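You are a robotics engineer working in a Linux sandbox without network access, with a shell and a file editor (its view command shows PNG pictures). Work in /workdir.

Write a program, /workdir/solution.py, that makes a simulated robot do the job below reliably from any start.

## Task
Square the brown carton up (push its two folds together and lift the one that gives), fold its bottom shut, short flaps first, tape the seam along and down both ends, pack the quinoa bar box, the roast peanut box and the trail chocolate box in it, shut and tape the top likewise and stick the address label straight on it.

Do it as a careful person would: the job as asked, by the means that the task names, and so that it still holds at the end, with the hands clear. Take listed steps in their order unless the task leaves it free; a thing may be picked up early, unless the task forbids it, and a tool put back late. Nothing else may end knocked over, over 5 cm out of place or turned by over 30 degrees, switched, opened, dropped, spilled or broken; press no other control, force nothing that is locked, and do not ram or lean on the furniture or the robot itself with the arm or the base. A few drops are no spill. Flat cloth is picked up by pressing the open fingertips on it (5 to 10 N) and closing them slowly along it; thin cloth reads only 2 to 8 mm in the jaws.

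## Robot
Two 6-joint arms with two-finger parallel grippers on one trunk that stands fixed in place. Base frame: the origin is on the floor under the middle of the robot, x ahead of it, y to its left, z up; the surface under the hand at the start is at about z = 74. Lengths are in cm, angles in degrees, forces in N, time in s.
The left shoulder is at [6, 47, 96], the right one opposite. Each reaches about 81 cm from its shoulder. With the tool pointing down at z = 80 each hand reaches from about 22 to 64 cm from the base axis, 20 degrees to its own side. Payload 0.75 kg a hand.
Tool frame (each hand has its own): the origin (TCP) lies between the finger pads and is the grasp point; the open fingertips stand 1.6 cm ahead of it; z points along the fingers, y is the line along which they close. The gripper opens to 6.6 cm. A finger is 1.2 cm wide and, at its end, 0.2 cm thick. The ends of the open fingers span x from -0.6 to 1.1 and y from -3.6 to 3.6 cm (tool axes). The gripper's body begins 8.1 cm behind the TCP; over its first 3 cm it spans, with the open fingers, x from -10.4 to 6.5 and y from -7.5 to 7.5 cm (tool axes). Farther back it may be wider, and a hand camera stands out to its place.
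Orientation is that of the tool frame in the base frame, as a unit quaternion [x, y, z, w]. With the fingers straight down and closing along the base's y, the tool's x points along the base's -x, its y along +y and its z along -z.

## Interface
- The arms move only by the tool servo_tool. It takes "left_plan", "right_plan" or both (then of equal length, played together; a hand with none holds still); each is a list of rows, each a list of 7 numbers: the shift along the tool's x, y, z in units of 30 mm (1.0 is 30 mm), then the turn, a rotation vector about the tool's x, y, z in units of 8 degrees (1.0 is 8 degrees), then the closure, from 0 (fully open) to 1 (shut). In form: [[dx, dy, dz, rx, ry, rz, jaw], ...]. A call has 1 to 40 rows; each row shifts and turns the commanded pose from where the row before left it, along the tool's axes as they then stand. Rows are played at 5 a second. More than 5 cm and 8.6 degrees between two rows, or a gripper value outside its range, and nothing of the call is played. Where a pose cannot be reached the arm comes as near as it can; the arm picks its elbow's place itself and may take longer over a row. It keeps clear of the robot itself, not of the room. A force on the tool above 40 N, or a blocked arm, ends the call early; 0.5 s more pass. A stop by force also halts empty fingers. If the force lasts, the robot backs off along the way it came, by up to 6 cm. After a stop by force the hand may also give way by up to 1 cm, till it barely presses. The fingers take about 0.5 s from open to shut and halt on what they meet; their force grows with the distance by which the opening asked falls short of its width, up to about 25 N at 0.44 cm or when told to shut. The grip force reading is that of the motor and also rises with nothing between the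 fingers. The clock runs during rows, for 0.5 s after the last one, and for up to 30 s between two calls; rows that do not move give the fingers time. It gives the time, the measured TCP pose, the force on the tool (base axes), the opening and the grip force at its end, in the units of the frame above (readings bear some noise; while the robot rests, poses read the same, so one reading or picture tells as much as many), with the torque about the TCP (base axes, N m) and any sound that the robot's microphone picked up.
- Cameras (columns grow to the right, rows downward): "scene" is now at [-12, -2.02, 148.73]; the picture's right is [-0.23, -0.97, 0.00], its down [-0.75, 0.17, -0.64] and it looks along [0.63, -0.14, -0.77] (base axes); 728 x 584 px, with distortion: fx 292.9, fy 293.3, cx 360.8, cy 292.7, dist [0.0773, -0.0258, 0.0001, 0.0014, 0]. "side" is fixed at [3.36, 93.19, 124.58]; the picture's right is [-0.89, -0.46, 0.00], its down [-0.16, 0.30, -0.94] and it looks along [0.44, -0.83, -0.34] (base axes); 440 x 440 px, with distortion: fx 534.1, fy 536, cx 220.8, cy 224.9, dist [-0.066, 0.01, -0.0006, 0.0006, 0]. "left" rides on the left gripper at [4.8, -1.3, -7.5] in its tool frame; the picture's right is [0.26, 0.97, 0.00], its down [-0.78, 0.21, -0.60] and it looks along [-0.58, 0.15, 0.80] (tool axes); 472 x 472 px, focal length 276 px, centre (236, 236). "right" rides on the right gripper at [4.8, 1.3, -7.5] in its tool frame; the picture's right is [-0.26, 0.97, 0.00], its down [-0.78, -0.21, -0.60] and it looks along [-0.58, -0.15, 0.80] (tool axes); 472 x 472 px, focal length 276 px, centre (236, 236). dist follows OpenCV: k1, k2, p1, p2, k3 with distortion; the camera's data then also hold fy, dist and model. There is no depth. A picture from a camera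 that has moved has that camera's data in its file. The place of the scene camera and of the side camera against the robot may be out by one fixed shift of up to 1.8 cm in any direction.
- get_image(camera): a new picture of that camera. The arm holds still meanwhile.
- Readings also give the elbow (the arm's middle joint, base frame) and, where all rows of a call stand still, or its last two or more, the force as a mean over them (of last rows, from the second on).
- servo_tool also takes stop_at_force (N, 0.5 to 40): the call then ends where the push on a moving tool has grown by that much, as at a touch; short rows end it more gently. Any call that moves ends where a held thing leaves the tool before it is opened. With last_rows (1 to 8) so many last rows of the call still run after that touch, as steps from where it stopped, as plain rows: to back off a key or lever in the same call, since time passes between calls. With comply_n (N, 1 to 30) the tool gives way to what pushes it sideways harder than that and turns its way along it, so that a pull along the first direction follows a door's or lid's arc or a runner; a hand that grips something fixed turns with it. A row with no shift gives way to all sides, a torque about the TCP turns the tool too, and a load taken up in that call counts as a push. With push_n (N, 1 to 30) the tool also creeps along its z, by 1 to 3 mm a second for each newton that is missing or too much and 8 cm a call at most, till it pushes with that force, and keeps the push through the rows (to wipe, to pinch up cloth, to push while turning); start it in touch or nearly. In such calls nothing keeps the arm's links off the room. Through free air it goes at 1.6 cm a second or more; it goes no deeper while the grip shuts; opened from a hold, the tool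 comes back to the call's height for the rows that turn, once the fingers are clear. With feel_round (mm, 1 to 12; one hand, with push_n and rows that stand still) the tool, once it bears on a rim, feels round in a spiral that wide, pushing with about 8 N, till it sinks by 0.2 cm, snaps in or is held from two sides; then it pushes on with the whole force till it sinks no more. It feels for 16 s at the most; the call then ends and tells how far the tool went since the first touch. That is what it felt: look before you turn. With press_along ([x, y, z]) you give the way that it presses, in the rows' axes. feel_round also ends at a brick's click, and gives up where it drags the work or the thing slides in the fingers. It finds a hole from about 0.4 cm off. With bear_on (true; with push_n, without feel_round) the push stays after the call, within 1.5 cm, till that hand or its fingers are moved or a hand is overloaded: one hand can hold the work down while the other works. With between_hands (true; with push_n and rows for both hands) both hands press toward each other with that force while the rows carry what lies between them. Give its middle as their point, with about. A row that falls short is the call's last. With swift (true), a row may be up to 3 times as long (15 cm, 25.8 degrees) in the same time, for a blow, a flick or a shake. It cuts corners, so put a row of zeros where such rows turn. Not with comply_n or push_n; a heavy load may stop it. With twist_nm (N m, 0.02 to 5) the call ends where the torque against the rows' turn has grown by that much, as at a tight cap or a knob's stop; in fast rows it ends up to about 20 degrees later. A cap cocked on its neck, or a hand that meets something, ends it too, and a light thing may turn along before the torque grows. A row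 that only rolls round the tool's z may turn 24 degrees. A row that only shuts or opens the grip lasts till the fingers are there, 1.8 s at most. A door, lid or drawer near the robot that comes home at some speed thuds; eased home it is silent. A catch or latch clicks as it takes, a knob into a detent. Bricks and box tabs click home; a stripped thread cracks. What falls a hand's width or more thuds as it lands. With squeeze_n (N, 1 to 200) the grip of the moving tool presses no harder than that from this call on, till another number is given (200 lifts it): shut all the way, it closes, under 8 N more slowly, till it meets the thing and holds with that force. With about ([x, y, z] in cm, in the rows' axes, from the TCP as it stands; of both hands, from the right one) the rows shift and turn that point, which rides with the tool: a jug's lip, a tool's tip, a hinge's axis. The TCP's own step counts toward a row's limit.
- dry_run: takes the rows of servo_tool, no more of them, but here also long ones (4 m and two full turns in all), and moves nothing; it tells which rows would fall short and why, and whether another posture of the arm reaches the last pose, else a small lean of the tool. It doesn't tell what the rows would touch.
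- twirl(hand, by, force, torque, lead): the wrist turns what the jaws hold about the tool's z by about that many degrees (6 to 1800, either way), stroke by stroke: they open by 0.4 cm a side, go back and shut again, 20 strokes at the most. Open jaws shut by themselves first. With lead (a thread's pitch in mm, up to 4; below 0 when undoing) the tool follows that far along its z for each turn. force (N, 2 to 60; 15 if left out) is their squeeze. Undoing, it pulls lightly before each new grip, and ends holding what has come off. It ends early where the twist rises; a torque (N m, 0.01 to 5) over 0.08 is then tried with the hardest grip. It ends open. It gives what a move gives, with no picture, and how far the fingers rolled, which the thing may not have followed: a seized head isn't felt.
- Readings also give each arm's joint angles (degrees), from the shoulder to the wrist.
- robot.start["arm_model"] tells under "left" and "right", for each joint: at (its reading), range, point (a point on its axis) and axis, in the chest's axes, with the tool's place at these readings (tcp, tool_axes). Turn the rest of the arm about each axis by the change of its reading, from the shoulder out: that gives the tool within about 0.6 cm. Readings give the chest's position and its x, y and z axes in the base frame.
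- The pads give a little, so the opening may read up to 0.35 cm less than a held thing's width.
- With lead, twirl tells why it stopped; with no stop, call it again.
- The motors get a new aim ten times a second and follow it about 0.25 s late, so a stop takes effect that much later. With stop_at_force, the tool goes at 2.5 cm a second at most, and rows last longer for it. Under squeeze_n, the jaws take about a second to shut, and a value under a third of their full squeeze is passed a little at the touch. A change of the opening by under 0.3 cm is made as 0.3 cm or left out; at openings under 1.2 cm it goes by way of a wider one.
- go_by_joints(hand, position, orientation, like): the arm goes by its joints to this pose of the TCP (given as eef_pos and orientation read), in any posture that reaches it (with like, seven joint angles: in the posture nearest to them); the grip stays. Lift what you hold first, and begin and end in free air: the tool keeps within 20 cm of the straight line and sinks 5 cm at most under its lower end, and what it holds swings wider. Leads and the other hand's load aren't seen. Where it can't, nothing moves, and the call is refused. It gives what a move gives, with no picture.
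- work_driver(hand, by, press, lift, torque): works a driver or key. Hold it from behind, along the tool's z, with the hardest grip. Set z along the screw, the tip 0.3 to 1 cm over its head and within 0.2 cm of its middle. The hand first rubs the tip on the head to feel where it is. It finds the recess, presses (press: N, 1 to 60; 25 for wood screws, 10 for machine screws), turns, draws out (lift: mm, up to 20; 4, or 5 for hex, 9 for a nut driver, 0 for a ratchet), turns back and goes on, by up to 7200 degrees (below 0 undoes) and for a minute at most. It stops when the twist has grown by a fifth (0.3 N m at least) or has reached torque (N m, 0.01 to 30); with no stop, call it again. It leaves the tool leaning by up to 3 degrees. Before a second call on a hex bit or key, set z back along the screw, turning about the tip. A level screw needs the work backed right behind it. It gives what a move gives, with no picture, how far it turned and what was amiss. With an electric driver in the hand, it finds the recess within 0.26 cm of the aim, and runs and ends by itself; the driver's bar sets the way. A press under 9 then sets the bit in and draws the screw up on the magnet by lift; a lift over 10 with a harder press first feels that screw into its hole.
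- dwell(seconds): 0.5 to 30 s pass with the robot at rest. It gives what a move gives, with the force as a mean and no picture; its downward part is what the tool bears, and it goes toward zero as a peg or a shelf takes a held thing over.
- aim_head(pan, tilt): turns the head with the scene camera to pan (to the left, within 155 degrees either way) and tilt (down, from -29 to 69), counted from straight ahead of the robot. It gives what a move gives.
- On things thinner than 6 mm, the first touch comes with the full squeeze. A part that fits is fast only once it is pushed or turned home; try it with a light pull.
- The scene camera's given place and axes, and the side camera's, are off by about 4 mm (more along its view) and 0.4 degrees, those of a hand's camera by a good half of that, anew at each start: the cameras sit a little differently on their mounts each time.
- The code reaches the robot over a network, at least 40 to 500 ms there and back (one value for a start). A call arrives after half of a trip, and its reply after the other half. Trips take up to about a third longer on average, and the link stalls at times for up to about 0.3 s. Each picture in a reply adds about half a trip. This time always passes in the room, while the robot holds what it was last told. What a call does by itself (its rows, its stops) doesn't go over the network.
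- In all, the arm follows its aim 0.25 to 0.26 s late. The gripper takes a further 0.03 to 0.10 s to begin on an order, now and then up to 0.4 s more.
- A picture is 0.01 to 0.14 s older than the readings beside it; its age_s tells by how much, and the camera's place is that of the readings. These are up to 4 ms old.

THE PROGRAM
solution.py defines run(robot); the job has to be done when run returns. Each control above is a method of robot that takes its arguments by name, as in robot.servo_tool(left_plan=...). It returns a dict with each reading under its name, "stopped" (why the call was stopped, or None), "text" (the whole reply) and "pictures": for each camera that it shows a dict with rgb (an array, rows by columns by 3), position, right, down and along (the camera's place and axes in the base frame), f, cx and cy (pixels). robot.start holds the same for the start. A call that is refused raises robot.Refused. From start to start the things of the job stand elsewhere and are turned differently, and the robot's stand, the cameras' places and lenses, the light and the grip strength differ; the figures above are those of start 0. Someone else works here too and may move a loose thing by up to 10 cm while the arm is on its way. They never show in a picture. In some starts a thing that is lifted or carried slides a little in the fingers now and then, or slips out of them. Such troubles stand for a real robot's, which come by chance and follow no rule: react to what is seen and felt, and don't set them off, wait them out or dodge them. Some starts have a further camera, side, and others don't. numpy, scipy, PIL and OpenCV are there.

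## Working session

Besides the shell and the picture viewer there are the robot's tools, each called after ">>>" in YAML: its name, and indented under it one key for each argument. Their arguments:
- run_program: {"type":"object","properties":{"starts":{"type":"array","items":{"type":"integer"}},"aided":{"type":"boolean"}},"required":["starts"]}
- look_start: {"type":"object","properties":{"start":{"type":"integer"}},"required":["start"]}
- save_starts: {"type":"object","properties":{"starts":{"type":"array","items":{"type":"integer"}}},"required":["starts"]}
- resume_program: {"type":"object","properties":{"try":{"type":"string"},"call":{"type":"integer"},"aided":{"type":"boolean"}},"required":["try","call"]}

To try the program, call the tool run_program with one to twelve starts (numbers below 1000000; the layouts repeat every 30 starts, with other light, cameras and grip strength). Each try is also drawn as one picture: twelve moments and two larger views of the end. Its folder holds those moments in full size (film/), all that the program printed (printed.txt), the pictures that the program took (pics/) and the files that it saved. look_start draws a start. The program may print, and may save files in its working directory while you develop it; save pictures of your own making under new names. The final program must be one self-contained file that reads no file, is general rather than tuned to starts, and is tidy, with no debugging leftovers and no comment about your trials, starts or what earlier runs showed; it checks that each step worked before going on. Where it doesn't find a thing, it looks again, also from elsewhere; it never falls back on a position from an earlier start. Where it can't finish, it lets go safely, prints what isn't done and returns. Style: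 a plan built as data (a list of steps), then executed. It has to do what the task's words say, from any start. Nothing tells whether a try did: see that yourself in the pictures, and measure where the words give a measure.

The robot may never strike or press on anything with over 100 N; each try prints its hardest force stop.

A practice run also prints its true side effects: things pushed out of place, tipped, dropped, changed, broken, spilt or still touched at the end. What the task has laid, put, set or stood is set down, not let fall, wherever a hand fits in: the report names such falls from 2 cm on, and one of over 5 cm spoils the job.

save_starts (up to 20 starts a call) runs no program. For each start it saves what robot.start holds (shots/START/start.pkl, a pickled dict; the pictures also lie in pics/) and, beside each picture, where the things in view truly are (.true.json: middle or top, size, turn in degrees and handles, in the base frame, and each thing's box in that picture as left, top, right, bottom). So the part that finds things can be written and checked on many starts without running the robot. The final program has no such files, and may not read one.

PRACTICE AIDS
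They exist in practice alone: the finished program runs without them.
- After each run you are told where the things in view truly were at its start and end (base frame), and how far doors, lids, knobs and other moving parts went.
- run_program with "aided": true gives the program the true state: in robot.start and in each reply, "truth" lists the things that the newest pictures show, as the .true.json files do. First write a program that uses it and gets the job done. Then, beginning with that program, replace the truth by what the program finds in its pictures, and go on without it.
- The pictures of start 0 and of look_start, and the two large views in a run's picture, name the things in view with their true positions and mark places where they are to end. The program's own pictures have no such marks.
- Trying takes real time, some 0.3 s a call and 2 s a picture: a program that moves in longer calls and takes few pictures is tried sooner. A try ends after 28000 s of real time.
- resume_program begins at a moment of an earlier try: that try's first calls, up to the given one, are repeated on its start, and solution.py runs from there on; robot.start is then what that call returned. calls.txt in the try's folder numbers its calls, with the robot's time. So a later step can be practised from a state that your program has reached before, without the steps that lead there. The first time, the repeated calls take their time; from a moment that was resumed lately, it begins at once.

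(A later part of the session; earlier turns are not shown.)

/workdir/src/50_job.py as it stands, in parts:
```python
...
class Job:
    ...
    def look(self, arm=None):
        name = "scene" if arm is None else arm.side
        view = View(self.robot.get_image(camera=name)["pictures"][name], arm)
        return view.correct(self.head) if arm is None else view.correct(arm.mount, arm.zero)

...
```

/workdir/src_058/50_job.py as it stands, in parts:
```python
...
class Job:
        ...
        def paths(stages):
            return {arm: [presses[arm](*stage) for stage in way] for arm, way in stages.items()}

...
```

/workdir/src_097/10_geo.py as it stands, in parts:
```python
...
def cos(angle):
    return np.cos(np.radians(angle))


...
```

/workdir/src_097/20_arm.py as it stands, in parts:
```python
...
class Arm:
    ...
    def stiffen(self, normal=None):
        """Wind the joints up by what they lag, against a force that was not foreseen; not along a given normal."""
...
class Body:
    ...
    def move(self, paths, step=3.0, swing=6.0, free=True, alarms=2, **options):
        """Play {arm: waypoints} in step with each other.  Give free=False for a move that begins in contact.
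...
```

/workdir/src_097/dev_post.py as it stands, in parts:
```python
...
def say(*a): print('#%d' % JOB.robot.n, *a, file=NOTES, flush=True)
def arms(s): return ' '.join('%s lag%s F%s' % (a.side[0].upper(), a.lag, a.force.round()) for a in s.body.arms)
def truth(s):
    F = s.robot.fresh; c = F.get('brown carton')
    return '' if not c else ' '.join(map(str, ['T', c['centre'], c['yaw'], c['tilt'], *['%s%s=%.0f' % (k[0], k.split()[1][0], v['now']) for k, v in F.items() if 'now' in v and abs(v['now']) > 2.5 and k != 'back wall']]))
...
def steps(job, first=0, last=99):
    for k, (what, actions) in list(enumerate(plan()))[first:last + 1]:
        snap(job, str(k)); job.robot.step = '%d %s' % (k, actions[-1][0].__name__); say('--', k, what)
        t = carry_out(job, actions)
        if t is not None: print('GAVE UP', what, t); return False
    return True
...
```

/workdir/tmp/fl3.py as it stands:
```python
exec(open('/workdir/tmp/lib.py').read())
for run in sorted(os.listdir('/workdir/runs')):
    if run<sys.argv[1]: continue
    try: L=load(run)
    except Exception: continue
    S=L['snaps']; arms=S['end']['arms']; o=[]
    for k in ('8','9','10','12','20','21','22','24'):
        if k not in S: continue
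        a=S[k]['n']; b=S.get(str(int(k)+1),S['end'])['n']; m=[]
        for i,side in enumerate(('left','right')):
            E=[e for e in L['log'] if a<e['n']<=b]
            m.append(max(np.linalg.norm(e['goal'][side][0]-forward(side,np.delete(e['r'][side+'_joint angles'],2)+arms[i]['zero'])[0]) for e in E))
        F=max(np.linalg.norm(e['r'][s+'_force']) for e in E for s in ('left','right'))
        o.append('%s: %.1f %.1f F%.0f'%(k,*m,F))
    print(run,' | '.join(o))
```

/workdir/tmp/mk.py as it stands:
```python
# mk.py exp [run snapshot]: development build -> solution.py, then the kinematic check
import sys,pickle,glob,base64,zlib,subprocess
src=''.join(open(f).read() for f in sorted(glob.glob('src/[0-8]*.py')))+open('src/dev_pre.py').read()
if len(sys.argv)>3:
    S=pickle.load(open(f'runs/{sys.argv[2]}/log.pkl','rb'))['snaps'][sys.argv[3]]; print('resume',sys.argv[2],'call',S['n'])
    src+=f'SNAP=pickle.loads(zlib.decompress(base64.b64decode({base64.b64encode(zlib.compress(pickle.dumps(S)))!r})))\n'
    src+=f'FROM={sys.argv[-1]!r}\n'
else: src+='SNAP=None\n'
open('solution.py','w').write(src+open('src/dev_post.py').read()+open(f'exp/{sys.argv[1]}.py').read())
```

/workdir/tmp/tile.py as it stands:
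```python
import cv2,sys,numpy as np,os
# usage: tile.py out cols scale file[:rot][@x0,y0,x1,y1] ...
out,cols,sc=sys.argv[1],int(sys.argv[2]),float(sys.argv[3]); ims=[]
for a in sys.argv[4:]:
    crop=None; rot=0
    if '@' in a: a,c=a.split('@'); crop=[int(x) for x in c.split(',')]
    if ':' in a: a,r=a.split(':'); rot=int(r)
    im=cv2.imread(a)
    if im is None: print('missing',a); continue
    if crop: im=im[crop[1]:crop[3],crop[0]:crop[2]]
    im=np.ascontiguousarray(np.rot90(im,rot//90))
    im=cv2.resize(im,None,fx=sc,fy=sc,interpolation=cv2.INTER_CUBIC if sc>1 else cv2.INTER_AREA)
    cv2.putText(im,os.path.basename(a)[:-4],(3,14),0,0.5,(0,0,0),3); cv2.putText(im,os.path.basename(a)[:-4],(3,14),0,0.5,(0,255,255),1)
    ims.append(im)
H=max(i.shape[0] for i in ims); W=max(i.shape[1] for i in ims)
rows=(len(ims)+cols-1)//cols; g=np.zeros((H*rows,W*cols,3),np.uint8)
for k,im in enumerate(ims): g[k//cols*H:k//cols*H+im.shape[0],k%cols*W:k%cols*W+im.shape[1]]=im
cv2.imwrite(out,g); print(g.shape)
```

```bash
cd /workdir && cat tmp/fl.py; python3 tmp/fl.py 097_start52 142 155; python3 tmp/fl.py 097_start54 142 155; python3 tmp/fl3.py 097; sed -n '/-- 8/,/-- 10/p' runs/097_start51/notes.txt | sed -e 's/  */ /g' | cut -c1-170; python3 tmp/tile.py tmp/a.png 3 3 runs/097_start52/142s.png@270,190,470,350 runs/097_start52/154shold.png@270,190,470,350 runs/097_start52/185shold.png@270,190,470,350 runs/097_start54/142s.png@270,190,470,350 runs/097_start54/154shold.png@270,190,470,350 runs/097_start54/185shold.png@270,190,470,350
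```

```text
exec(open('/workdir/tmp/lib.py').read())
run,a,b=sys.argv[1],int(sys.argv[2]),int(sys.argv[3])
L=load(run); S=L['snaps']; arms=S['end']['arms']
c=[v for v in L['views'] if int(v['name'][:3])<=a+2][-1]
k=max((k for k in S if S[k]['n']<=a+1),key=lambda k:S[k]['n']); C=Carton(*S[k]['job']['carton'][1:]); rim,yaw=C.seam; R=turn(Z,yaw)
print('rim',rim,yaw)
for e in L['log']:
    if a<=e['n']<=b:
        o='%d %s'%(e['n'],e['k'][:5])
        for side,A in zip(('left','right'),arms):
            q=np.delete(e['r'][side+'_joint angles'],2); p,ax=forward(side,q+A['zero']); g=e['goal'][side]
            tip=p+ax[:,2]*TIP; gt=g[0]+g[1][:,2]*TIP
            o+=' | %s goal%s lag%s push%s F%s'%(side[0],(gt-rim)@R,(gt-tip)@R,(g[3]@R).round(),(np.array(e['r'][side+'_force'])@R).round())
        print(re.sub(r' +',' ',o),e['r'].get('heard') or '',(e['r'].get('stopped') or '')[:30])
rim [38.9  2.2 91.5] 173.25
143 servo | l goal[-4. -3.6 6. ] lag[ 0.1 -0. 0.2] push[0. 0. 0.] F[-1. 0. 1.] | r goal[-8.1 25.1 6. ] lag[-0. -0.1 0.1] push[0. 0. 0.] F[ 0. -1. 2.]  
144 servo | l goal[-4.4 -0.6 3. ] lag[ 0.1 -0. -0.1] push[0. 0. 0.] F[ 4. -2. 1.] | r goal[-7.7 22.1 6. ] lag[ 0.2 -0.2 0. ] push[0. 0. 0.] F[3. 1. 0.]  
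145 servo | l goal[-4.4 -0.6 3. ] lag[ 0.1 -0.2 -0.2] push[-1. 4. 0.] F[ 5. -4. 1.] | r goal[-7.5 21. 6. ] lag[-0.1 -0. 0.2] push[ 1. -4. -2.] F[-0. 2. -2.]  
146 servo | l goal[-4.4 -0.6 3. ] lag[ 0.1 -0.2 -0.1] push[-0. 3. 0.] F[ 2. -3. 1.] | r goal[-7.4 20. 5.8] lag[ 0.2 -0.3 0. ] push[ 0. -3. -2.] F[-1. 3. -1.]  
147 servo | l goal[-4.4 -0.6 3. ] lag[ 0.1 -0.2 -0. ] push[-0. 3. 0.] F[-1. -2. 0.] | r goal[-7.3 19. 5.4] lag[ 0.4 -0.7 0.2] push[ 0. -3. -3.] F[-1. 5. -0.]  
148 servo | l goal[-4.4 -0.6 3. ] lag[0.3 0.2 0. ] push[-0. 3. 0.] F[-0. -3. 1.] | r goal[-7.2 18.3 4.7] lag[ 0.5 -0.8 0.1] push[ 0. -3. -3.] F[-2. 8. 3.]  
149 servo | l goal[-4.4 -0.6 3. ] lag[0.4 0.4 0.1] push[-0. 2. 0.] F[-2. -3. 2.] | r goal[-7.1 17.8 3.9] lag[ 0.8 -0.8 -0. ] push[ 0. -3. -4.] F[-0. 12. 5.]  
150 servo | l goal[-4.4 -0.6 3. ] lag[0.4 0.4 0.1] push[-0. 2. 0.] F[-2. -2. 1.] | r goal[-7. 17.5 3.1] lag[ 1.1 -1.3 0.2] push[ 0. -2. -4.] F[-2. 10. 6.]  
151 servo | l goal[-4.4 -0.6 3. ] lag[0.3 0.4 0.1] push[-0. 1. 0.] F[-4. -4. 1.] | r goal[-7. 17.2 2.3] lag[ 1.5 -1.8 0.5] push[ 0. -1. -5.] F[ 1. 10. 4.]  
152 servo | l goal[-4.4 -0.6 3. ] lag[0.3 0.4 0.1] push[-0. 1. 0.] F[ 0. -6. 1.] | r goal[-7. 17.2 1.5] lag[ 1.7 -2.2 0.5] push[ 0. -1. -5.] F[-1. 7. 1.]  
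153 servo | l goal[-4.4 -0.6 3. ] lag[0.3 0.4 0.1] push[-0. 0. 0.] F[-1. -6. 1.] | r goal[-7. 17.2 0.8] lag[ 1.9 -2.2 0.3] push[ 0. -0. -5.] F[ 1. 10. 2.]  
155 dwell | l goal[-4.4 -0.6 3. ] lag[-0.8 -0.7 0.1] push[-0. 0. 0.] F[-0. -1. -1.] | r goal[-7. 17.2 0.8] lag[ 0.3 -0.6 0.4] push[ 0. -0. -5.] F[3. 3. 0.]  
rim [39.4  2.8 91.5] 174.75
143 servo | l goal[-4.4 -3.6 6. ] lag[ 0.2 -0.1 -0. ] push[0. 0. 0.] F[-0. -0. 2.] | r goal[-7.4 25.3 6. ] lag[ 0. -0. 0.2] push[0. 0. 0.] F[-1. 1. 1.]  
144 servo | l goal[-4.7 -0.6 3. ] lag[ 0.3 0. -0.2] push[0. 0. 0.] F[ 3. -2. 1.] | r goal[-7.1 22.3 6. ] lag[ 0.2 -0.2 -0.1] push[0. 0. 0.] F[3. 1. 1.]  
145 servo | l goal[-4.7 -0.6 3. ] lag[ 0.2 -0.1 -0.1] push[-0. 4. 0.] F[ 3. -5. 1.] | r goal[-7. 21.2 6. ] lag[ 0. -0.1 0. ] push[ 0. -4. -2.] F[-1. 4. -1.]  
146 servo | l goal[-4.7 -0.6 3. ] lag[ 0.2 -0.2 -0.1] push[-0. 3. 0.] F[-0. -2. 1.] | r goal[-6.9 20.1 5.8] lag[ 0.5 -0.4 -0. ] push[ 0. -3. -2.] F[-1. 4. -1.]  
147 servo | l goal[-4.7 -0.6 3. ] lag[ 0.1 -0.1 0.1] push[-0. 3. 0.] F[-2. -2. 3.] | r goal[-6.8 19.2 5.4] lag[ 0.8 -0.7 -0.3] push[ 0. -3. -3.] F[-2. 6. 1.]  
148 servo | l goal[-4.7 -0.6 3. ] lag[0.2 0.1 0.1] push[-0. 3. 0.] F[ 1. -4. 3.] | r goal[-6.7 18.5 4.7] lag[ 0.9 -0.8 -0.3] push[ 0. -3. -3.] F[-0. 9. 4.]  
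149 servo | l goal[-4.7 -0.6 3. ] lag[0.3 0.5 0.1] push[-0. 2. 0.] F[-2. -6. 3.] | r goal[-6.7 18. 3.9] lag[ 0.9 -0.6 0. ] push[ 0. -3. -4.] F[-1. 13. 11.]  
150 servo | l goal[-4.7 -0.6 3. ] lag[0.4 0.6 0.1] push[-0. 2. 0.] F[-0. -6. 2.] | r goal[-6.6 17.6 3.1] lag[ 1.1 -0.8 -0.3] push[ 0. -2. -4.] F[-0. 11. 11.]  
151 servo | l goal[-4.7 -0.6 3. ] lag[0.4 0.6 0.1] push[-0. 1. 0.] F[-1. -6. 1.] | r goal[-6.6 17.4 2.3] lag[ 1.4 -1.1 -0.5] push[ 0. -2. -5.] F[ 1. 8. 14.]  
152 servo | l goal[-4.7 -0.6 3. ] lag[0.3 0.5 0.1] push[-0. 1. 0.] F[ 1. -8. 1.] | r goal[-6.6 17.3 1.5] lag[ 1.5 -1.1 -0.8] push[ 0. -1. -5.] F[ 3. 10. 18.]  
153 servo | l goal[-4.7 -0.6 3. ] lag[0.3 0.5 0.1] push[-0. 0. 0.] F[ 2. -8. 1.] | r goal[-6.6 17.4 0.8] lag[ 1.7 -1.1 -1.2] push[ 0. -0. -5.] F[ 5. 10. 23.]  
155 dwell | l goal[-4.7 -0.6 3. ] lag[0.3 0.5 0.1] push[-0. 0. 0.] F[ 3. -8. 2.] | r goal[-6.6 17.4 0.8] lag[ 1.7 -1.1 -1.1] push[ 0. -0. -5.] F[ 2. 9. 21.]  
097_start32 8: 0.6 0.7 F8 | 9: 0.5 0.2 F8 | 10: 0.7 0.6 F18 | 12: 1.5 0.4 F15 | 20: 0.4 0.6 F7 | 21: 0.7 0.4 F9 | 22: 0.4 0.6 F17 | 24: 1.1 0.5 F13
097_start34 8: 0.4 1.0 F7 | 9: 2.0 0.5 F27 | 10: 2.1 0.8 F15 | 12: 1.7 0.4 F16 | 20: 0.5 0.5 F7 | 21: 0.5 0.4 F9 | 22: 0.5 0.5 F16 | 24: 1.1 0.5 F15
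097_start38 8: 0.5 0.8 F7 | 9: 1.4 0.4 F17 | 10: 1.0 0.9 F16 | 12: 1.6 0.6 F16 | 20: 0.5 0.5 F7 | 21: 0.6 0.4 F8 | 22: 0.7 0.8 F18 | 24: 1.1 0.4 F13
097_start39 8: 0.4 0.5 F6 | 9: 2.1 0.5 F23 | 10: 1.4 0.9 F18 | 12: 1.8 0.5 F16 | 20: 0.5 0.5 F6 | 21: 0.4 0.5 F9 | 22: 0.6 0.4 F16 | 24: 1.1 0.6 F12
097_start40 8: 0.5 0.5 F7 | 9: 1.9 0.4 F24 | 10: 1.5 0.9 F16 | 12: 1.2 0.7 F17 | 20: 0.6 0.5 F6 | 21: 0.6 0.7 F8 | 22: 0.5 0.8 F15 | 24: 1.5 0.6 F14
097_start41 8: 0.5 1.1 F7 | 9: 1.9 0.3 F24 | 10: 1.2 1.1 F19 | 12: 1.3 0.4 F16
097_start47 8: 0.6 0.5 F7 | 9: 1.7 0.5 F23 | 10: 1.3 1.2 F21 | 12: 1.9 0.8 F18
097_start49 8: 0.4 0.6 F7 | 9: 0.4 0.3 F8 | 10: 0.7 0.6 F18 | 12: 1.1 0.7 F15 | 20: 0.6 0.6 F6 | 21: 0.7 0.7 F9 | 22: 0.7 0.6 F16 | 24: 0.8 0.4 F13
097_start51 8: 0.3 0.9 F7 | 9: 1.7 0.3 F20 | 10: 2.8 3.1 F32 | 12: 1.7 0.6 F13 | 20: 0.7 0.6 F8 | 21: 0.6 0.6 F7 | 22: 0.4 0.4 F16 | 24: 1.3 0.6 F13
097_start52 8: 1.1 2.8 F13 | 9: 1.8 0.4 F27 | 10: 2.5 1.6 F24 | 12: 1.6 0.4 F15 | 20: 0.5 0.5 F6 | 21: 0.7 0.4 F10 | 22: 0.5 0.7 F19 | 24: 1.4 0.6 F12
097_start53 8: 0.4 1.2 F7 | 9: 1.6 0.3 F22 | 10: 1.7 1.7 F24 | 12: 1.8 0.4 F17 | 20: 0.6 0.6 F7 | 21: 0.7 0.5 F8 | 22: 0.6 0.4 F14 | 24: 1.0 0.6 F13
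097_start54 8: 0.7 2.3 F26 | 9: 0.5 0.4 F8 | 10: 0.6 0.6 F16 | 12: 1.4 0.5 F16 | 20: 0.5 0.5 F7 | 21: 0.7 0.4 F9 | 22: 0.4 0.5 F16 | 24: 1.3 0.5 F13
#151 -- 8 fold the bottom's right short flap
#159 carton [42.7 -9.6 86.5] yaw 89 wall 86 q 0.57 [ -6. -11. 1. -1.] T [50.6, -10.6, 86.6] 89.0 90
#171 hold L lag[ 0. -0.1 0.3] F[ 3. -2. -3.] R lag[ 0.2 -0.3 -0.1] F[-2. 0. 4.] T [50.6, -10.2, 86.9] 89.0 90 lb=85 rw=89 lw=89 bb=-10 fb=-9
#175 carton [42.7 -9.4 86.5] yaw 89 wall 88 q 0.59 [ -7. -11. 4. 52.] T [50.6, -10.1, 86.6] 89.0 90
#175 -- 9 fold the bottom's left short flap
#187 hold L lag[-0.3 0.5 -1.7] F[-6. 6. 18.] R lag[-0.3 0.1 0.1] F[ 3. -1. -1.] T [49.2, -10.2, 86.6] 98.0 90 rb=63 lw=80 lb=50 rw=80 fb=-13 bb=-17 ft=3
#191 carton [41. -9.7 86.5] yaw 97 wall 81 q 0.59 [ -6. -10. 40. 52.] T [49.0, -10.2, 86.6] 97.0 90
#191 -- 10 press the bottom's short flaps down
(960, 1800, 3)
```

View /workdir/tmp/a.png

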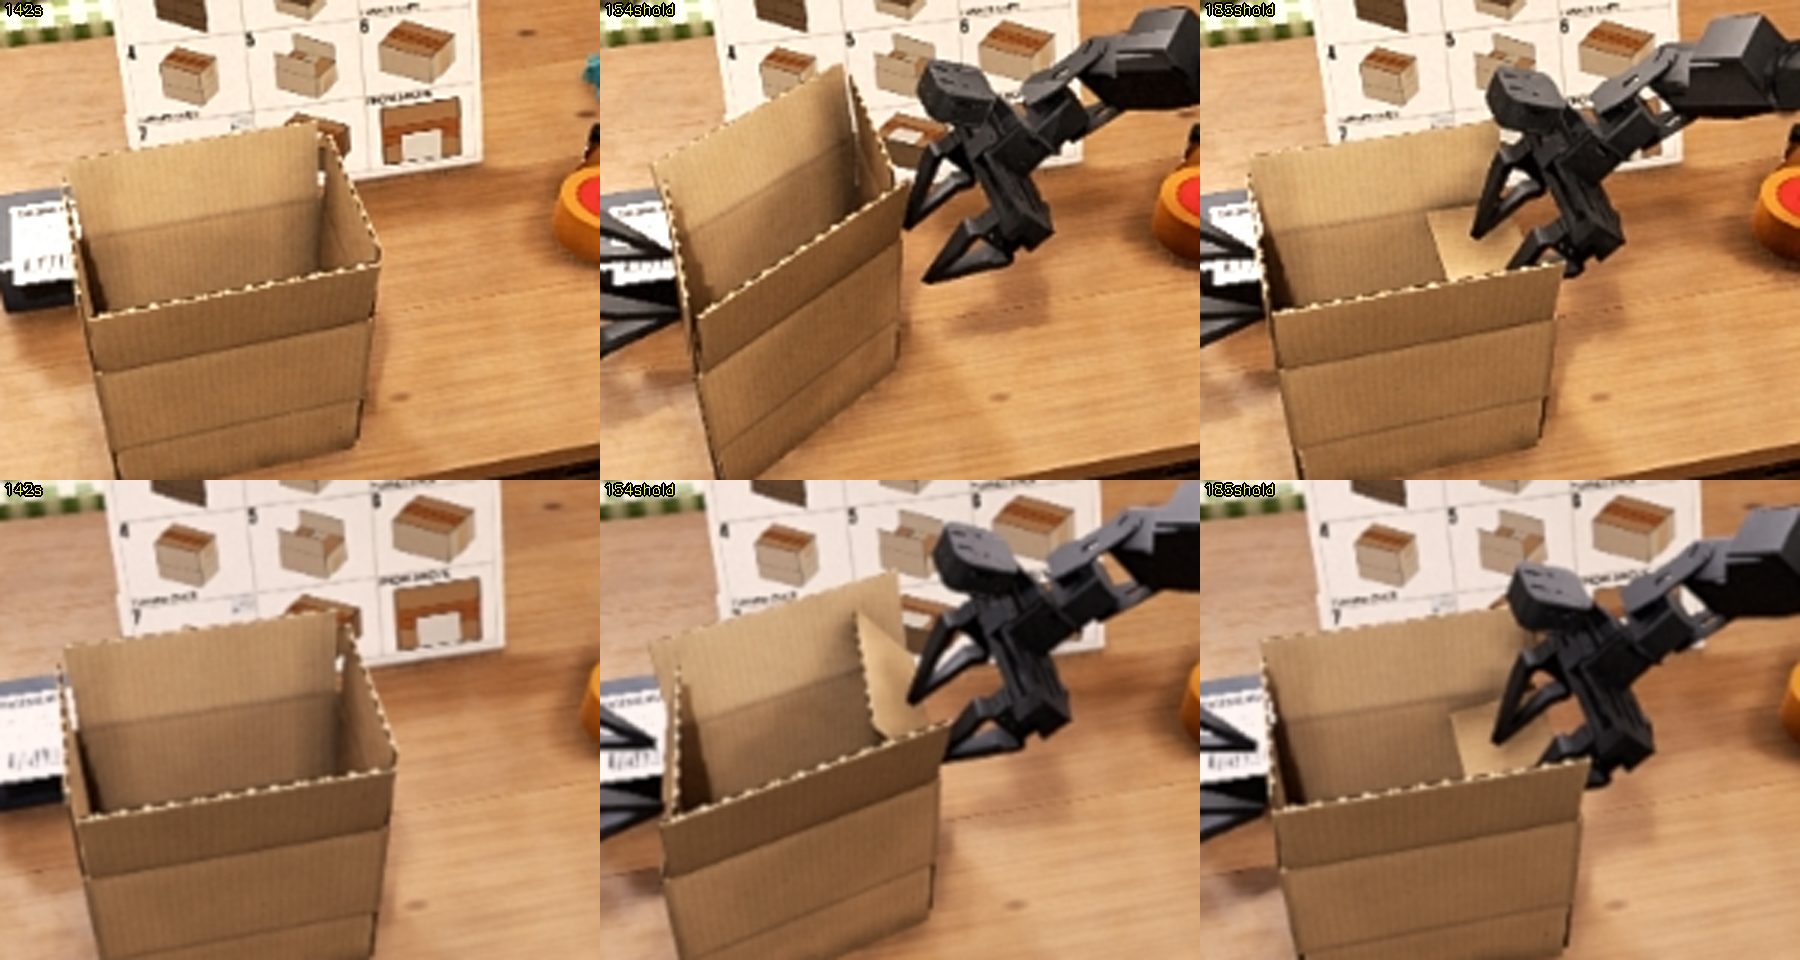

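```bash
cd /workdir && cat > exp/shear.py <<'E'
PICS = 1
def dev(job):
    def break_crease(self, paths, folding, backing, stance):
        for angles in ((10, 20, 30, 40, 50), (60, 70), (80, 90)):
            folding.strain[0] *= np.interp(angles[-1], [50, 70], [1, 0])
            self.body.move(paths({folding: [(a,) for a in angles], backing: [stance(max(cos(a), 0)) for a in angles]}), step=1.2, swing=5, free=False)
            folding.stiffen(); backing.stiffen()
            job.look(None, 'st'); say(angles[-1], arms(job), truth(job))
    Job.break_crease = break_crease
    steps(job, 8, 10)
E
python3 tmp/mk.py shear 097_start52 8; for r in runs/097_*; do echo ${r:9} $(sed -n '/-- 8/,/-- 11/p' $r/notes.txt | grep hold | sed -e 's/.* T \[[^]]*\]//' -e 's/ [fb][bt]=[-0-9]*//g' -e 's/ rw=[0-9]*//' -e 's/$/ |/'); done
```

```text
resume 097_start52 call 134
start32 90.0 90 lb=91 lw=90 | 92.0 90 rb=91 lw=89 lb=54 | 92.0 90 rb=151 lb=152 lw=89 |
start34 92.0 90 lb=90 lw=90 | 99.0 90 rb=66 lw=80 lb=53 | 92.0 90 rb=152 lb=152 lw=90 |
start38 92.0 90 rb=3 lb=96 lw=89 | 95.0 90 rb=80 lw=86 lb=57 | 91.0 90 lb=151 rb=151 lw=89 |
start39 91.0 90 lb=92 lw=90 | 99.0 90 rb=64 lw=79 lb=54 | 91.0 90 rb=152 lb=152 lw=88 |
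start40 93.0 90 lb=94 lw=89 | 99.0 90 rb=66 lw=82 lb=56 | 90.0 90 rb=151 lb=152 lw=90 |
start41 90.0 90 lb=94 lw=90 | 99.0 90 rb=64 lw=81 lb=56 | 91.0 90 lb=151 rb=151 lw=89 |
start47 92.0 90 lb=92 lw=88 | 101.0 90 rb=62 lw=80 lb=53 | 91.0 90 lb=152 rb=151 lw=90 |
start49 92.0 90 lb=90 lw=90 | 94.0 90 rb=91 lw=89 lb=53 | 94.0 90 lb=152 rb=151 lw=90 |
start51 89.0 90 lb=85 lw=89 | 98.0 90 rb=63 lw=80 lb=50 | 90.0 90 rb=151 lb=151 lw=89 |
start52 124.0 90 rb=4 lb=6 lw=58 | 93.0 90 lb=88 lw=89 | 103.0 90 rb=59 lw=78 lb=52 | 92.0 90 rb=151 lb=151 lw=89 |
start53 88.0 90 lb=90 lw=89 | 98.0 90 rb=64 lw=80 lb=53 | 90.0 90 rb=152 lb=152 lw=89 |
start54 105.0 90 rb=15 lb=42 lw=70 | 91.0 90 lb=102 rb=4 lw=88 | 92.0 90 rb=92 lw=87 lb=61 | 93.0 90 rb=151 lb=152 lw=89 |
```

>>> resume_program:
  try: "097_start52"
  call: 134
  aided: true

```text
start 52: the program ran to its end; ended at 554 s after 59 calls; force stops 0; side effects: none; picture: runs/098_start52/film.png
truly, at the start (base frame, cm): quinoa bar box middle [41.5, 2.0, 75.9], turned 0.0 degrees; brown carton inside top [47.0, -17.5, 81.8], turned -90.0 degrees; roast peanut box middle [42.5, 12.0, 76.0], turned 0.0 degrees; trail chocolate box middle [52.5, 6.0, 75.5], turned -90.0 degrees; address label middle [62.9, 6.0, 81.5], turned -90.0 degrees; brown carton back bottom flap middle [42.6, -32.5, 75.1], turned to 0.0 degrees (shut 90.0, open 0.0); brown carton right bottom flap middle [43.0, -36.0, 74.4], turned to -0.0 degrees (shut 90.0, open 0.0); brown carton front bottom flap middle [42.6, -17.5, 74.2], turned to 0.0 degrees (shut 90.0, open 0.0); brown carton back wall middle [51.5, -32.5, 75.1], turned to 178.0 degrees (shut 90.0, open 0.0); brown carton left bottom flap middle [43.0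, -14.0, 74.8], turned to 0.0 degrees (shut 90.0, open 0.0); brown carton right wall middle [51.5, -36.0, 74.4], turned to 2.0 degrees (shut 90.0, open 0.0); brown carton left wall middle [51.5, -14.0, 74.8], turned to 2.0 degrees (shut 90.0, open 0.0); brown carton back top flap middle [60.4, -32.5, 75.1], turned to 0.0 degrees (shut 90.0, open 0.0); brown carton right top flap middle [60.0, -36.0, 74.4], turned to -0.0 degrees (shut 90.0, open 0.0); brown carton front top flap middle [60.4, -17.5, 74.2], turned to 0.0 degrees (shut 90.0, open 0.0); brown carton left top flap middle [60.0, -14.0, 74.8], turned to 0.0 degrees (shut 90.0, open 0.0)
truly, at the end (base frame, cm): brown carton middle [51.8, -8.1, 86.6], turned 93.0 degrees; quinoa bar box middle [46.4, 30.8, 75.9], turned -90.0 degrees; brown carton inside top [44.2, -8.5, 91.1], turned 93.0 degrees; roast peanut box middle [36.8, 31.1, 76.0], turned -89.0 degrees; trail chocolate box middle [55.7, 29.6, 75.5], turned -89.0 degrees; address label middle [62.9, 6.0, 81.5], turned -90.0 degrees; red tape gun middle [55.5, -56.0, 76.9], turned 10.0 degrees
truly, parts that move: brown carton back bottom flap turns from 90 (shut) to 0 (open) degrees: 0 at the start, -20.4 to 0 on the way, -9.1 at the end; brown carton right bottom flap turns from 90 (shut) to 0 (open) degrees: -0 at the start, -0 to 150.8 on the way, 91.4 at the end; brown carton front bottom flap turns from 90 (shut) to 0 (open) degrees: 0 at the start, -22.8 to 0.2 on the way, -10.5 at the end; brown carton back wall turns from 90 (shut) to 0 (open) degrees: 178 at the start, 45 to 178 on the way, 90.7 at the end; brown carton left bottom flap turns from 90 (shut) to 0 (open) degrees: 0 at the start, 0 to 151.2 on the way, 91.8 at the end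; brown carton right wall turns from 90 (shut) to 0 (open) degrees: 2 at the start, 2 to 135 on the way, 89.3 at the end; brown carton left wall turns from 90 (shut) to 0 (open) degrees: 2 at the start, 2 to 135 on the way, 89.3 at the end; brown carton back top flap turns from 90 (shut) to 0 (open) degrees: 0 at the start, 0 to 2 on the way, 1.6 at the end
end at call 193 10 set_short
```

```bash
cd /workdir; sed -e 's/  */ /g' runs/098_start52/notes.txt | cut -c1-190
```

```text
#134 -- 8 fold the bottom's right short flap
#135 carton [38.9 2.2 86.5] yaw 173 wall 88 q 0.48 [-6. 0. -4. 3.] T [39.9, 10.2, 86.6] 174.0 90 fb=-11 rw=89
#143 carton [43.6 -9.2 86.5] yaw 90 wall 88 q 0.56 [-10. -10. 0. -1.] T [51.5, -8.7, 86.6] 91.0 90
#147 50 L lag[-0.1 0.2 -0.1] F[-4. 4. 2.] R lag[-0.2 0.1 -0.3] F[-2. -4. 5.] T [51.5, -8.3, 86.6] 91.0 90 rb=6 lb=42 rw=89 lw=89 fb=-10 bb=-9
#149 70 L lag[-0.1 0.2 -0.1] F[-1. 1. -0.] R lag[ 0. -0.1 -0.2] F[-2. -1. 6.] T [51.5, -8.3, 86.6] 91.0 90 rb=4 lb=64 rw=90 lw=90 bb=-9 fb=-10
#151 90 L lag[-0.1 -0.1 0.2] F[ 2. -0. 0.] R lag[ 0.3 -0.1 0. ] F[-1. 0. 5.] T [51.4, -8.5, 86.7] 91.0 90 lb=88 lw=90 rw=90 bb=-9 fb=-10
#152 hold L lag[-0.1 -0.1 0.2] F[ 2. -0. 0.] R lag[ 0.3 -0.1 0. ] F[-1. 0. 5.] T [51.4, -8.5, 86.7] 91.0 90 lb=89 lw=90 rw=90 bb=-9 fb=-10
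#156 carton [43.6 -8.8 86.5] yaw 89 wall 90 q 0.60 [-10. -10. 10. 53.] T [51.5, -8.5, 86.6] 91.0 90
#156 -- 9 fold the bottom's left short flap
#160 50 L lag[-0.6 -0.5 -0.3] F[-6. 9. 6.] R lag[-0.6 0.4 -0. ] F[-2. -5. 1.] T [49.8, -9.2, 86.6] 102.0 90 lw=77 rb=32 lb=52 rw=77 fb=-15 bb=-9
#162 70 L lag[-1. -0.5 -1.3] F[-6. 11. 13.] R lag[-0.7 0.5 -0. ] F[ 1. -5. 1.] T [50.1, -9.3, 86.6] 101.0 90 rb=41 lw=78 lb=52 rw=78 fb=-16 bb=-9
#164 90 L lag[-1.2 -0.4 -2.1] F[-7. 12. 20.] R lag[-0.6 0.5 0.1] F[ 3. -4. 1.] T [50.3, -9.3, 86.6] 100.0 90 rb=50 lw=78 lb=52 rw=78 fb=-18 bb=-12 ft=3
#165 hold L lag[-1.2 -0.4 -2.1] F[-7. 12. 20.] R lag[-0.6 0.5 0.1] F[ 3. -4. 1.] T [50.3, -9.3, 86.6] 100.0 90 rb=50 lw=78 lb=52 rw=78 fb=-18 bb=-12 ft=3
#169 carton [42.1 -9.6 86.5] yaw 101 wall 78 q 0.59 [-10. -10. 33. 53.] T [50.0, -9.2, 86.6] 101.0 90
#169 -- 10 press the bottom's short flaps down
#177 carton [44.1 -8.9 86.5] yaw 92 wall 78 q 0.65 [-14. -10. 32. 50.] T [52.0, -9.6, 86.6] 92.0 90
#189 hold L lag[-0.2 0.5 -0.5] F[ 6. -10. 6.] R lag[ 0.1 -0.6 -0.6] F[3. 8. 7.] T [51.8, -8.1, 86.6] 93.0 90 rb=151 lb=151 rw=89 lw=89 fb=-10 bb=-9
#193 carton [44. -8.8 86.5] yaw 92 wall 89 q 0.60 [-10. -10. -52. 90.] T [51.8, -8.1, 86.6] 93.0 90
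```

```bash
cd /workdir && cat > exp/shear.py <<'E'
PICS = 1
def dev(job):
    def break_crease(self, paths, folding, backing, stance):
        fine = folding is job.left
        if fine: job.look(job.left, 'st'); job.look(None, 'st'); say(0, arms(job), truth(job))
        for angles in ((5,), (10,), (15,), (20,), (25,), (30,), (40,), (50,)) if fine else ((10, 20, 30, 40, 50), (60, 70), (80, 90)):
            folding.strain[0] *= np.interp(angles[-1], [50, 70], [1, 0])
            self.body.move(paths({folding: [(a,) for a in angles], backing: [stance(max(cos(a), 0)) for a in angles]}), step=1.2, swing=5, free=False)
            if not fine: folding.stiffen(); backing.stiffen()
            if fine and angles[0] % 10 == 0: job.look(job.left, 'st')
            job.look(None, 'st'); say(angles[-1], arms(job), truth(job))
        if fine: raise KeyError
    Job.break_crease = break_crease
    steps(job, 8, 9)
E
python3 tmp/mk.py shear 097_start52 8
```

```text
resume 097_start52 call 134
```

>>> resume_program:
  try: "097_start52"
  call: 134
  aided: true

```text
start 52: the program ran to its end; ended at 469 s after 47 calls; force stops 0; side effects: parcel left is still touched; parcel right bottom is still touched; picture: runs/099_start52/film.png
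truly, at the start (base frame, cm): quinoa bar box middle [41.5, 2.0, 75.9], turned 0.0 degrees; brown carton inside top [47.0, -17.5, 81.8], turned -90.0 degrees; roast peanut box middle [42.5, 12.0, 76.0], turned 0.0 degrees; trail chocolate box middle [52.5, 6.0, 75.5], turned -90.0 degrees; address label middle [62.9, 6.0, 81.5], turned -90.0 degrees; brown carton back bottom flap middle [42.6, -32.5, 75.1], turned to 0.0 degrees (shut 90.0, open 0.0); brown carton right bottom flap middle [43.0, -36.0, 74.4], turned to -0.0 degrees (shut 90.0, open 0.0); brown carton front bottom flap middle [42.6, -17.5, 74.2], turned to 0.0 degrees (shut 90.0, open 0.0); brown carton back wall middle [51.5, -32.5, 75.1], turned to 178.0 degrees (shut 90.0, open 0.0); brown carton left bottom flap middle [43.0, -14.0, 74.8], turned to 0.0 degrees (shut 90.0, open 0.0); brown carton right wall middle [51.5, -36.0, 74.4], turned to 2.0 degrees (shut 90.0, open 0.0); brown carton left wall middle [51.5, -14.0, 74.8], turned to 2.0 degrees (shut 90.0, open 0.0); brown carton back top flap middle [60.4, -32.5, 75.1], turned to 0.0 degrees (shut 90.0, open 0.0); brown carton right top flap middle [60.0, -36.0, 74.4], turned to -0.0 degrees (shut 90.0, open 0.0); brown carton front top flap middle [60.4, -17.5, 74.2], turned to 0.0 degrees (shut 90.0, open 0.0); brown carton left top flap middle [60.0, -14.0, 74.8], turned to 0.0 degrees (shut 90.0, open 0.0)
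truly, at the end (base frame, cm): brown carton middle [51.3, -8.3, 86.6], turned 92.0 degrees; quinoa bar box middle [46.4, 30.8, 75.9], turned -90.0 degrees; brown carton inside top [43.7, -8.5, 91.1], turned 92.0 degrees; roast peanut box middle [36.8, 31.1, 76.0], turned -89.0 degrees; trail chocolate box middle [55.7, 29.6, 75.5], turned -89.0 degrees; address label middle [62.9, 6.0, 81.5], turned -90.0 degrees; brown carton right bottom flap middle [43.4, 0.1, 94.0], turned to 45.1 degrees (shut 90.0, open 0.0); brown carton left wall middle [44.0, -19.6, 86.6], turned to 89.2 degrees (shut 90.0, open 0.0); brown carton left bottom flap middle [43.9, -16.5, 93.6], turned to 53.3 degrees (shut 90.0, open 0.0); brown carton right wall middle [43.3, 2.8, 86.6], turned to 89.1 degrees (shut 90.0, open 0.0); brown carton front bottom flap middle [52.0, -8.3, 95.5], turned to -10.5 degrees (shut 90.0, open 0.0); brown carton back bottom flap middle [35.4, -8.6, 95.5], turned to -9.0 degrees (shut 90.0, open 0.0); brown carton left top flap middle [44.0, -19.6, 78.2], turned to 0.0 degrees (shut 90.0, open 0.0); brown carton back wall middle [36.0, -8.6, 86.6], turned to 90.9 degrees (shut 90.0, open 0.0); brown carton right top flap middle [43.3, 2.8, 78.2], turned to -0.0 degrees (shut 90.0, open 0.0); brown carton back top flap middle [36.1, -8.5, 77.8], turned to 1.2 degrees (shut 90.0, open 0.0)
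truly, parts that move: brown carton back bottom flap turns from 90 (shut) to 0 (open) degrees: 0 at the start, -9.6 to 0 on the way, -9 at the end; brown carton right bottom flap turns from 90 (shut) to 0 (open) degrees: -0 at the start, -0 to 45.1 on the way, 45.1 at the end; brown carton front bottom flap turns from 90 (shut) to 0 (open) degrees: 0 at the start, -10.6 to 0 on the way, -10.5 at the end; brown carton back wall turns from 90 (shut) to 0 (open) degrees: 178 at the start, 90.7 to 178 on the way, 90.9 at the end; brown carton left bottom flap turns from 90 (shut) to 0 (open) degrees: 0 at the start, 0 to 90.8 on the way, 53.3 at the end; brown carton right wall turns from 90 (shut) to 0 (open) degrees: 2 at the start, 2 to 89.3 on the way, 89.1 at the end; brown carton left wall turns from 90 (shut) to 0 (open) degrees: 2 at the start, 2 to 89.3 on the way, 89.2 at the end; brown carton back top flap turns from 90 (shut) to 0 (open) degrees: 0 at the start, 0 to 1.4 on the way, 1.2 at the end
>> #181 KeyError() [('carry_out', 1881), ('fold_short', 1466), ('fold_upright', 1453), ('break_crease', 2004)] if fine: raise KeyError
end at call 181 9 fold_short
```

```bash
cd /workdir; sed -e 's/  */ /g' runs/099_start52/notes.txt | cut -c1-190; cd runs/099_start52; a=""; for f in $(ls *sst.png | tail -9 | sed -n '1p;3p;5p;7p;8p'); do a="$a $f@230,190,470,350"; done; python3 ../../tmp/tile.py ../../tmp/a.png 3 2.4 $a;  python3 ../../tmp/tile.py ../../tmp/b.png 3 1 *lst.png
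```

```text
#134 -- 8 fold the bottom's right short flap
#135 carton [38.9 2.2 86.5] yaw 173 wall 88 q 0.48 [-6. 0. -4. 2.] T [39.9, 10.2, 86.6] 174.0 90 fb=-11 rw=89
#143 carton [43.6 -9.2 86.5] yaw 90 wall 88 q 0.57 [-14. -10. 0. 90.] T [51.5, -8.7, 86.6] 91.0 90
#147 50 L lag[-0. 0.2 0.1] F[-3. 5. 2.] R lag[-0.2 0.1 -0.1] F[-3. -5. 5.] T [51.4, -8.3, 86.6] 92.0 90 rb=6 lb=42 rw=89 lw=89 fb=-10 bb=-9
#149 70 L lag[-0.1 0.1 0.1] F[-1. 1. -0.] R lag[-0.1 -0.1 -0.3] F[-2. -1. 6.] T [51.4, -8.3, 86.6] 92.0 90 rb=5 lb=64 rw=89 lw=89 fb=-10 bb=-9
#151 90 L lag[-0.1 -0.1 0.4] F[ 4. -1. -1.] R lag[ 0.1 -0.2 0.1] F[-2. 0. 5.] T [51.4, -8.5, 86.8] 91.0 90 lb=90 lw=89 rw=89 fb=-10 bb=-9
#152 hold L lag[-0.1 -0.1 0.4] F[ 4. -1. -1.] R lag[ 0.1 -0.2 0.1] F[-2. 0. 5.] T [51.4, -8.5, 86.8] 91.0 90 lb=90 lw=89 rw=89 fb=-10 bb=-9
#156 carton [43.5 -8.9 86.5] yaw 90 wall 88 q 0.63 [-11. -10. 8. 55.] T [51.4, -8.3, 86.6] 91.0 90
#156 -- 9 fold the bottom's left short flap
#160 0 L lag[0.1 0. 0.1] F[-3. 3. 1.] R lag[-0. -0. -0.1] F[-4. -1. 1.] T [51.4, -8.3, 86.6] 91.0 90 lw=89 lb=53 rw=89 bb=-9 fb=-10
#162 5 L lag[0.3 0.2 0.1] F[-3. 5. 1.] R lag[-0. -0.2 -0.1] F[-1. -3. 0.] T [51.3, -8.3, 86.6] 91.0 90 rb=5 lw=89 lb=53 rw=89 bb=-9 fb=-10
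#165 10 L lag[ 0.2 -0. 0.2] F[-4. 6. 1.] R lag[-0. -0.2 -0.1] F[-0. -3. 1.] T [51.3, -8.3, 86.6] 91.0 90 rb=9 lw=89 lb=53 rw=89 bb=-9 fb=-10
#167 15 L lag[-0. -0.2 0.3] F[-4. 6. 2.] R lag[-0. -0.2 -0.1] F[-2. -4. 1.] T [51.3, -8.3, 86.6] 92.0 90 rb=13 lw=89 lb=53 rw=89 fb=-10 bb=-9
#170 20 L lag[-0.1 -0.2 0.2] F[-5. 8. 2.] R lag[-0. -0.2 -0.1] F[-2. -3. 0.] T [51.3, -8.3, 86.6] 92.0 90 rb=17 lw=89 lb=53 rw=89 fb=-10 bb=-9
#172 25 L lag[-0.3 -0.3 0.3] F[-3. 7. 2.] R lag[-0. -0.2 -0.1] F[-3. -4. 0.] T [51.3, -8.3, 86.6] 92.0 90 rb=22 lw=89 lb=53 rw=89 fb=-10 bb=-9
#175 30 L lag[-0.4 -0.5 0.2] F[-4. 7. 2.] R lag[-0. -0.2 -0.1] F[-2. -3. 0.] T [51.3, -8.3, 86.6] 92.0 90 rb=25 lw=89 lb=53 rw=89 fb=-10 bb=-9
#178 40 L lag[-0.4 -0.3 -0.1] F[-2. 7. 4.] R lag[-0. -0.2 -0.1] F[-5. -3. 2.] T [51.3, -8.3, 86.6] 92.0 90 rb=35 lw=89 lb=53 rw=89 fb=-10 bb=-9
#181 50 L lag[-0.3 -0.2 -0.2] F[-3. 5. 5.] R lag[-0.1 -0.2 -0. ] F[-1. -3. 1.] T [51.3, -8.3, 86.6] 92.0 90 rb=45 lw=89 lb=53 rw=89 fb=-10 bb=-9
(768, 1728, 3)
(944, 1416, 3)
```

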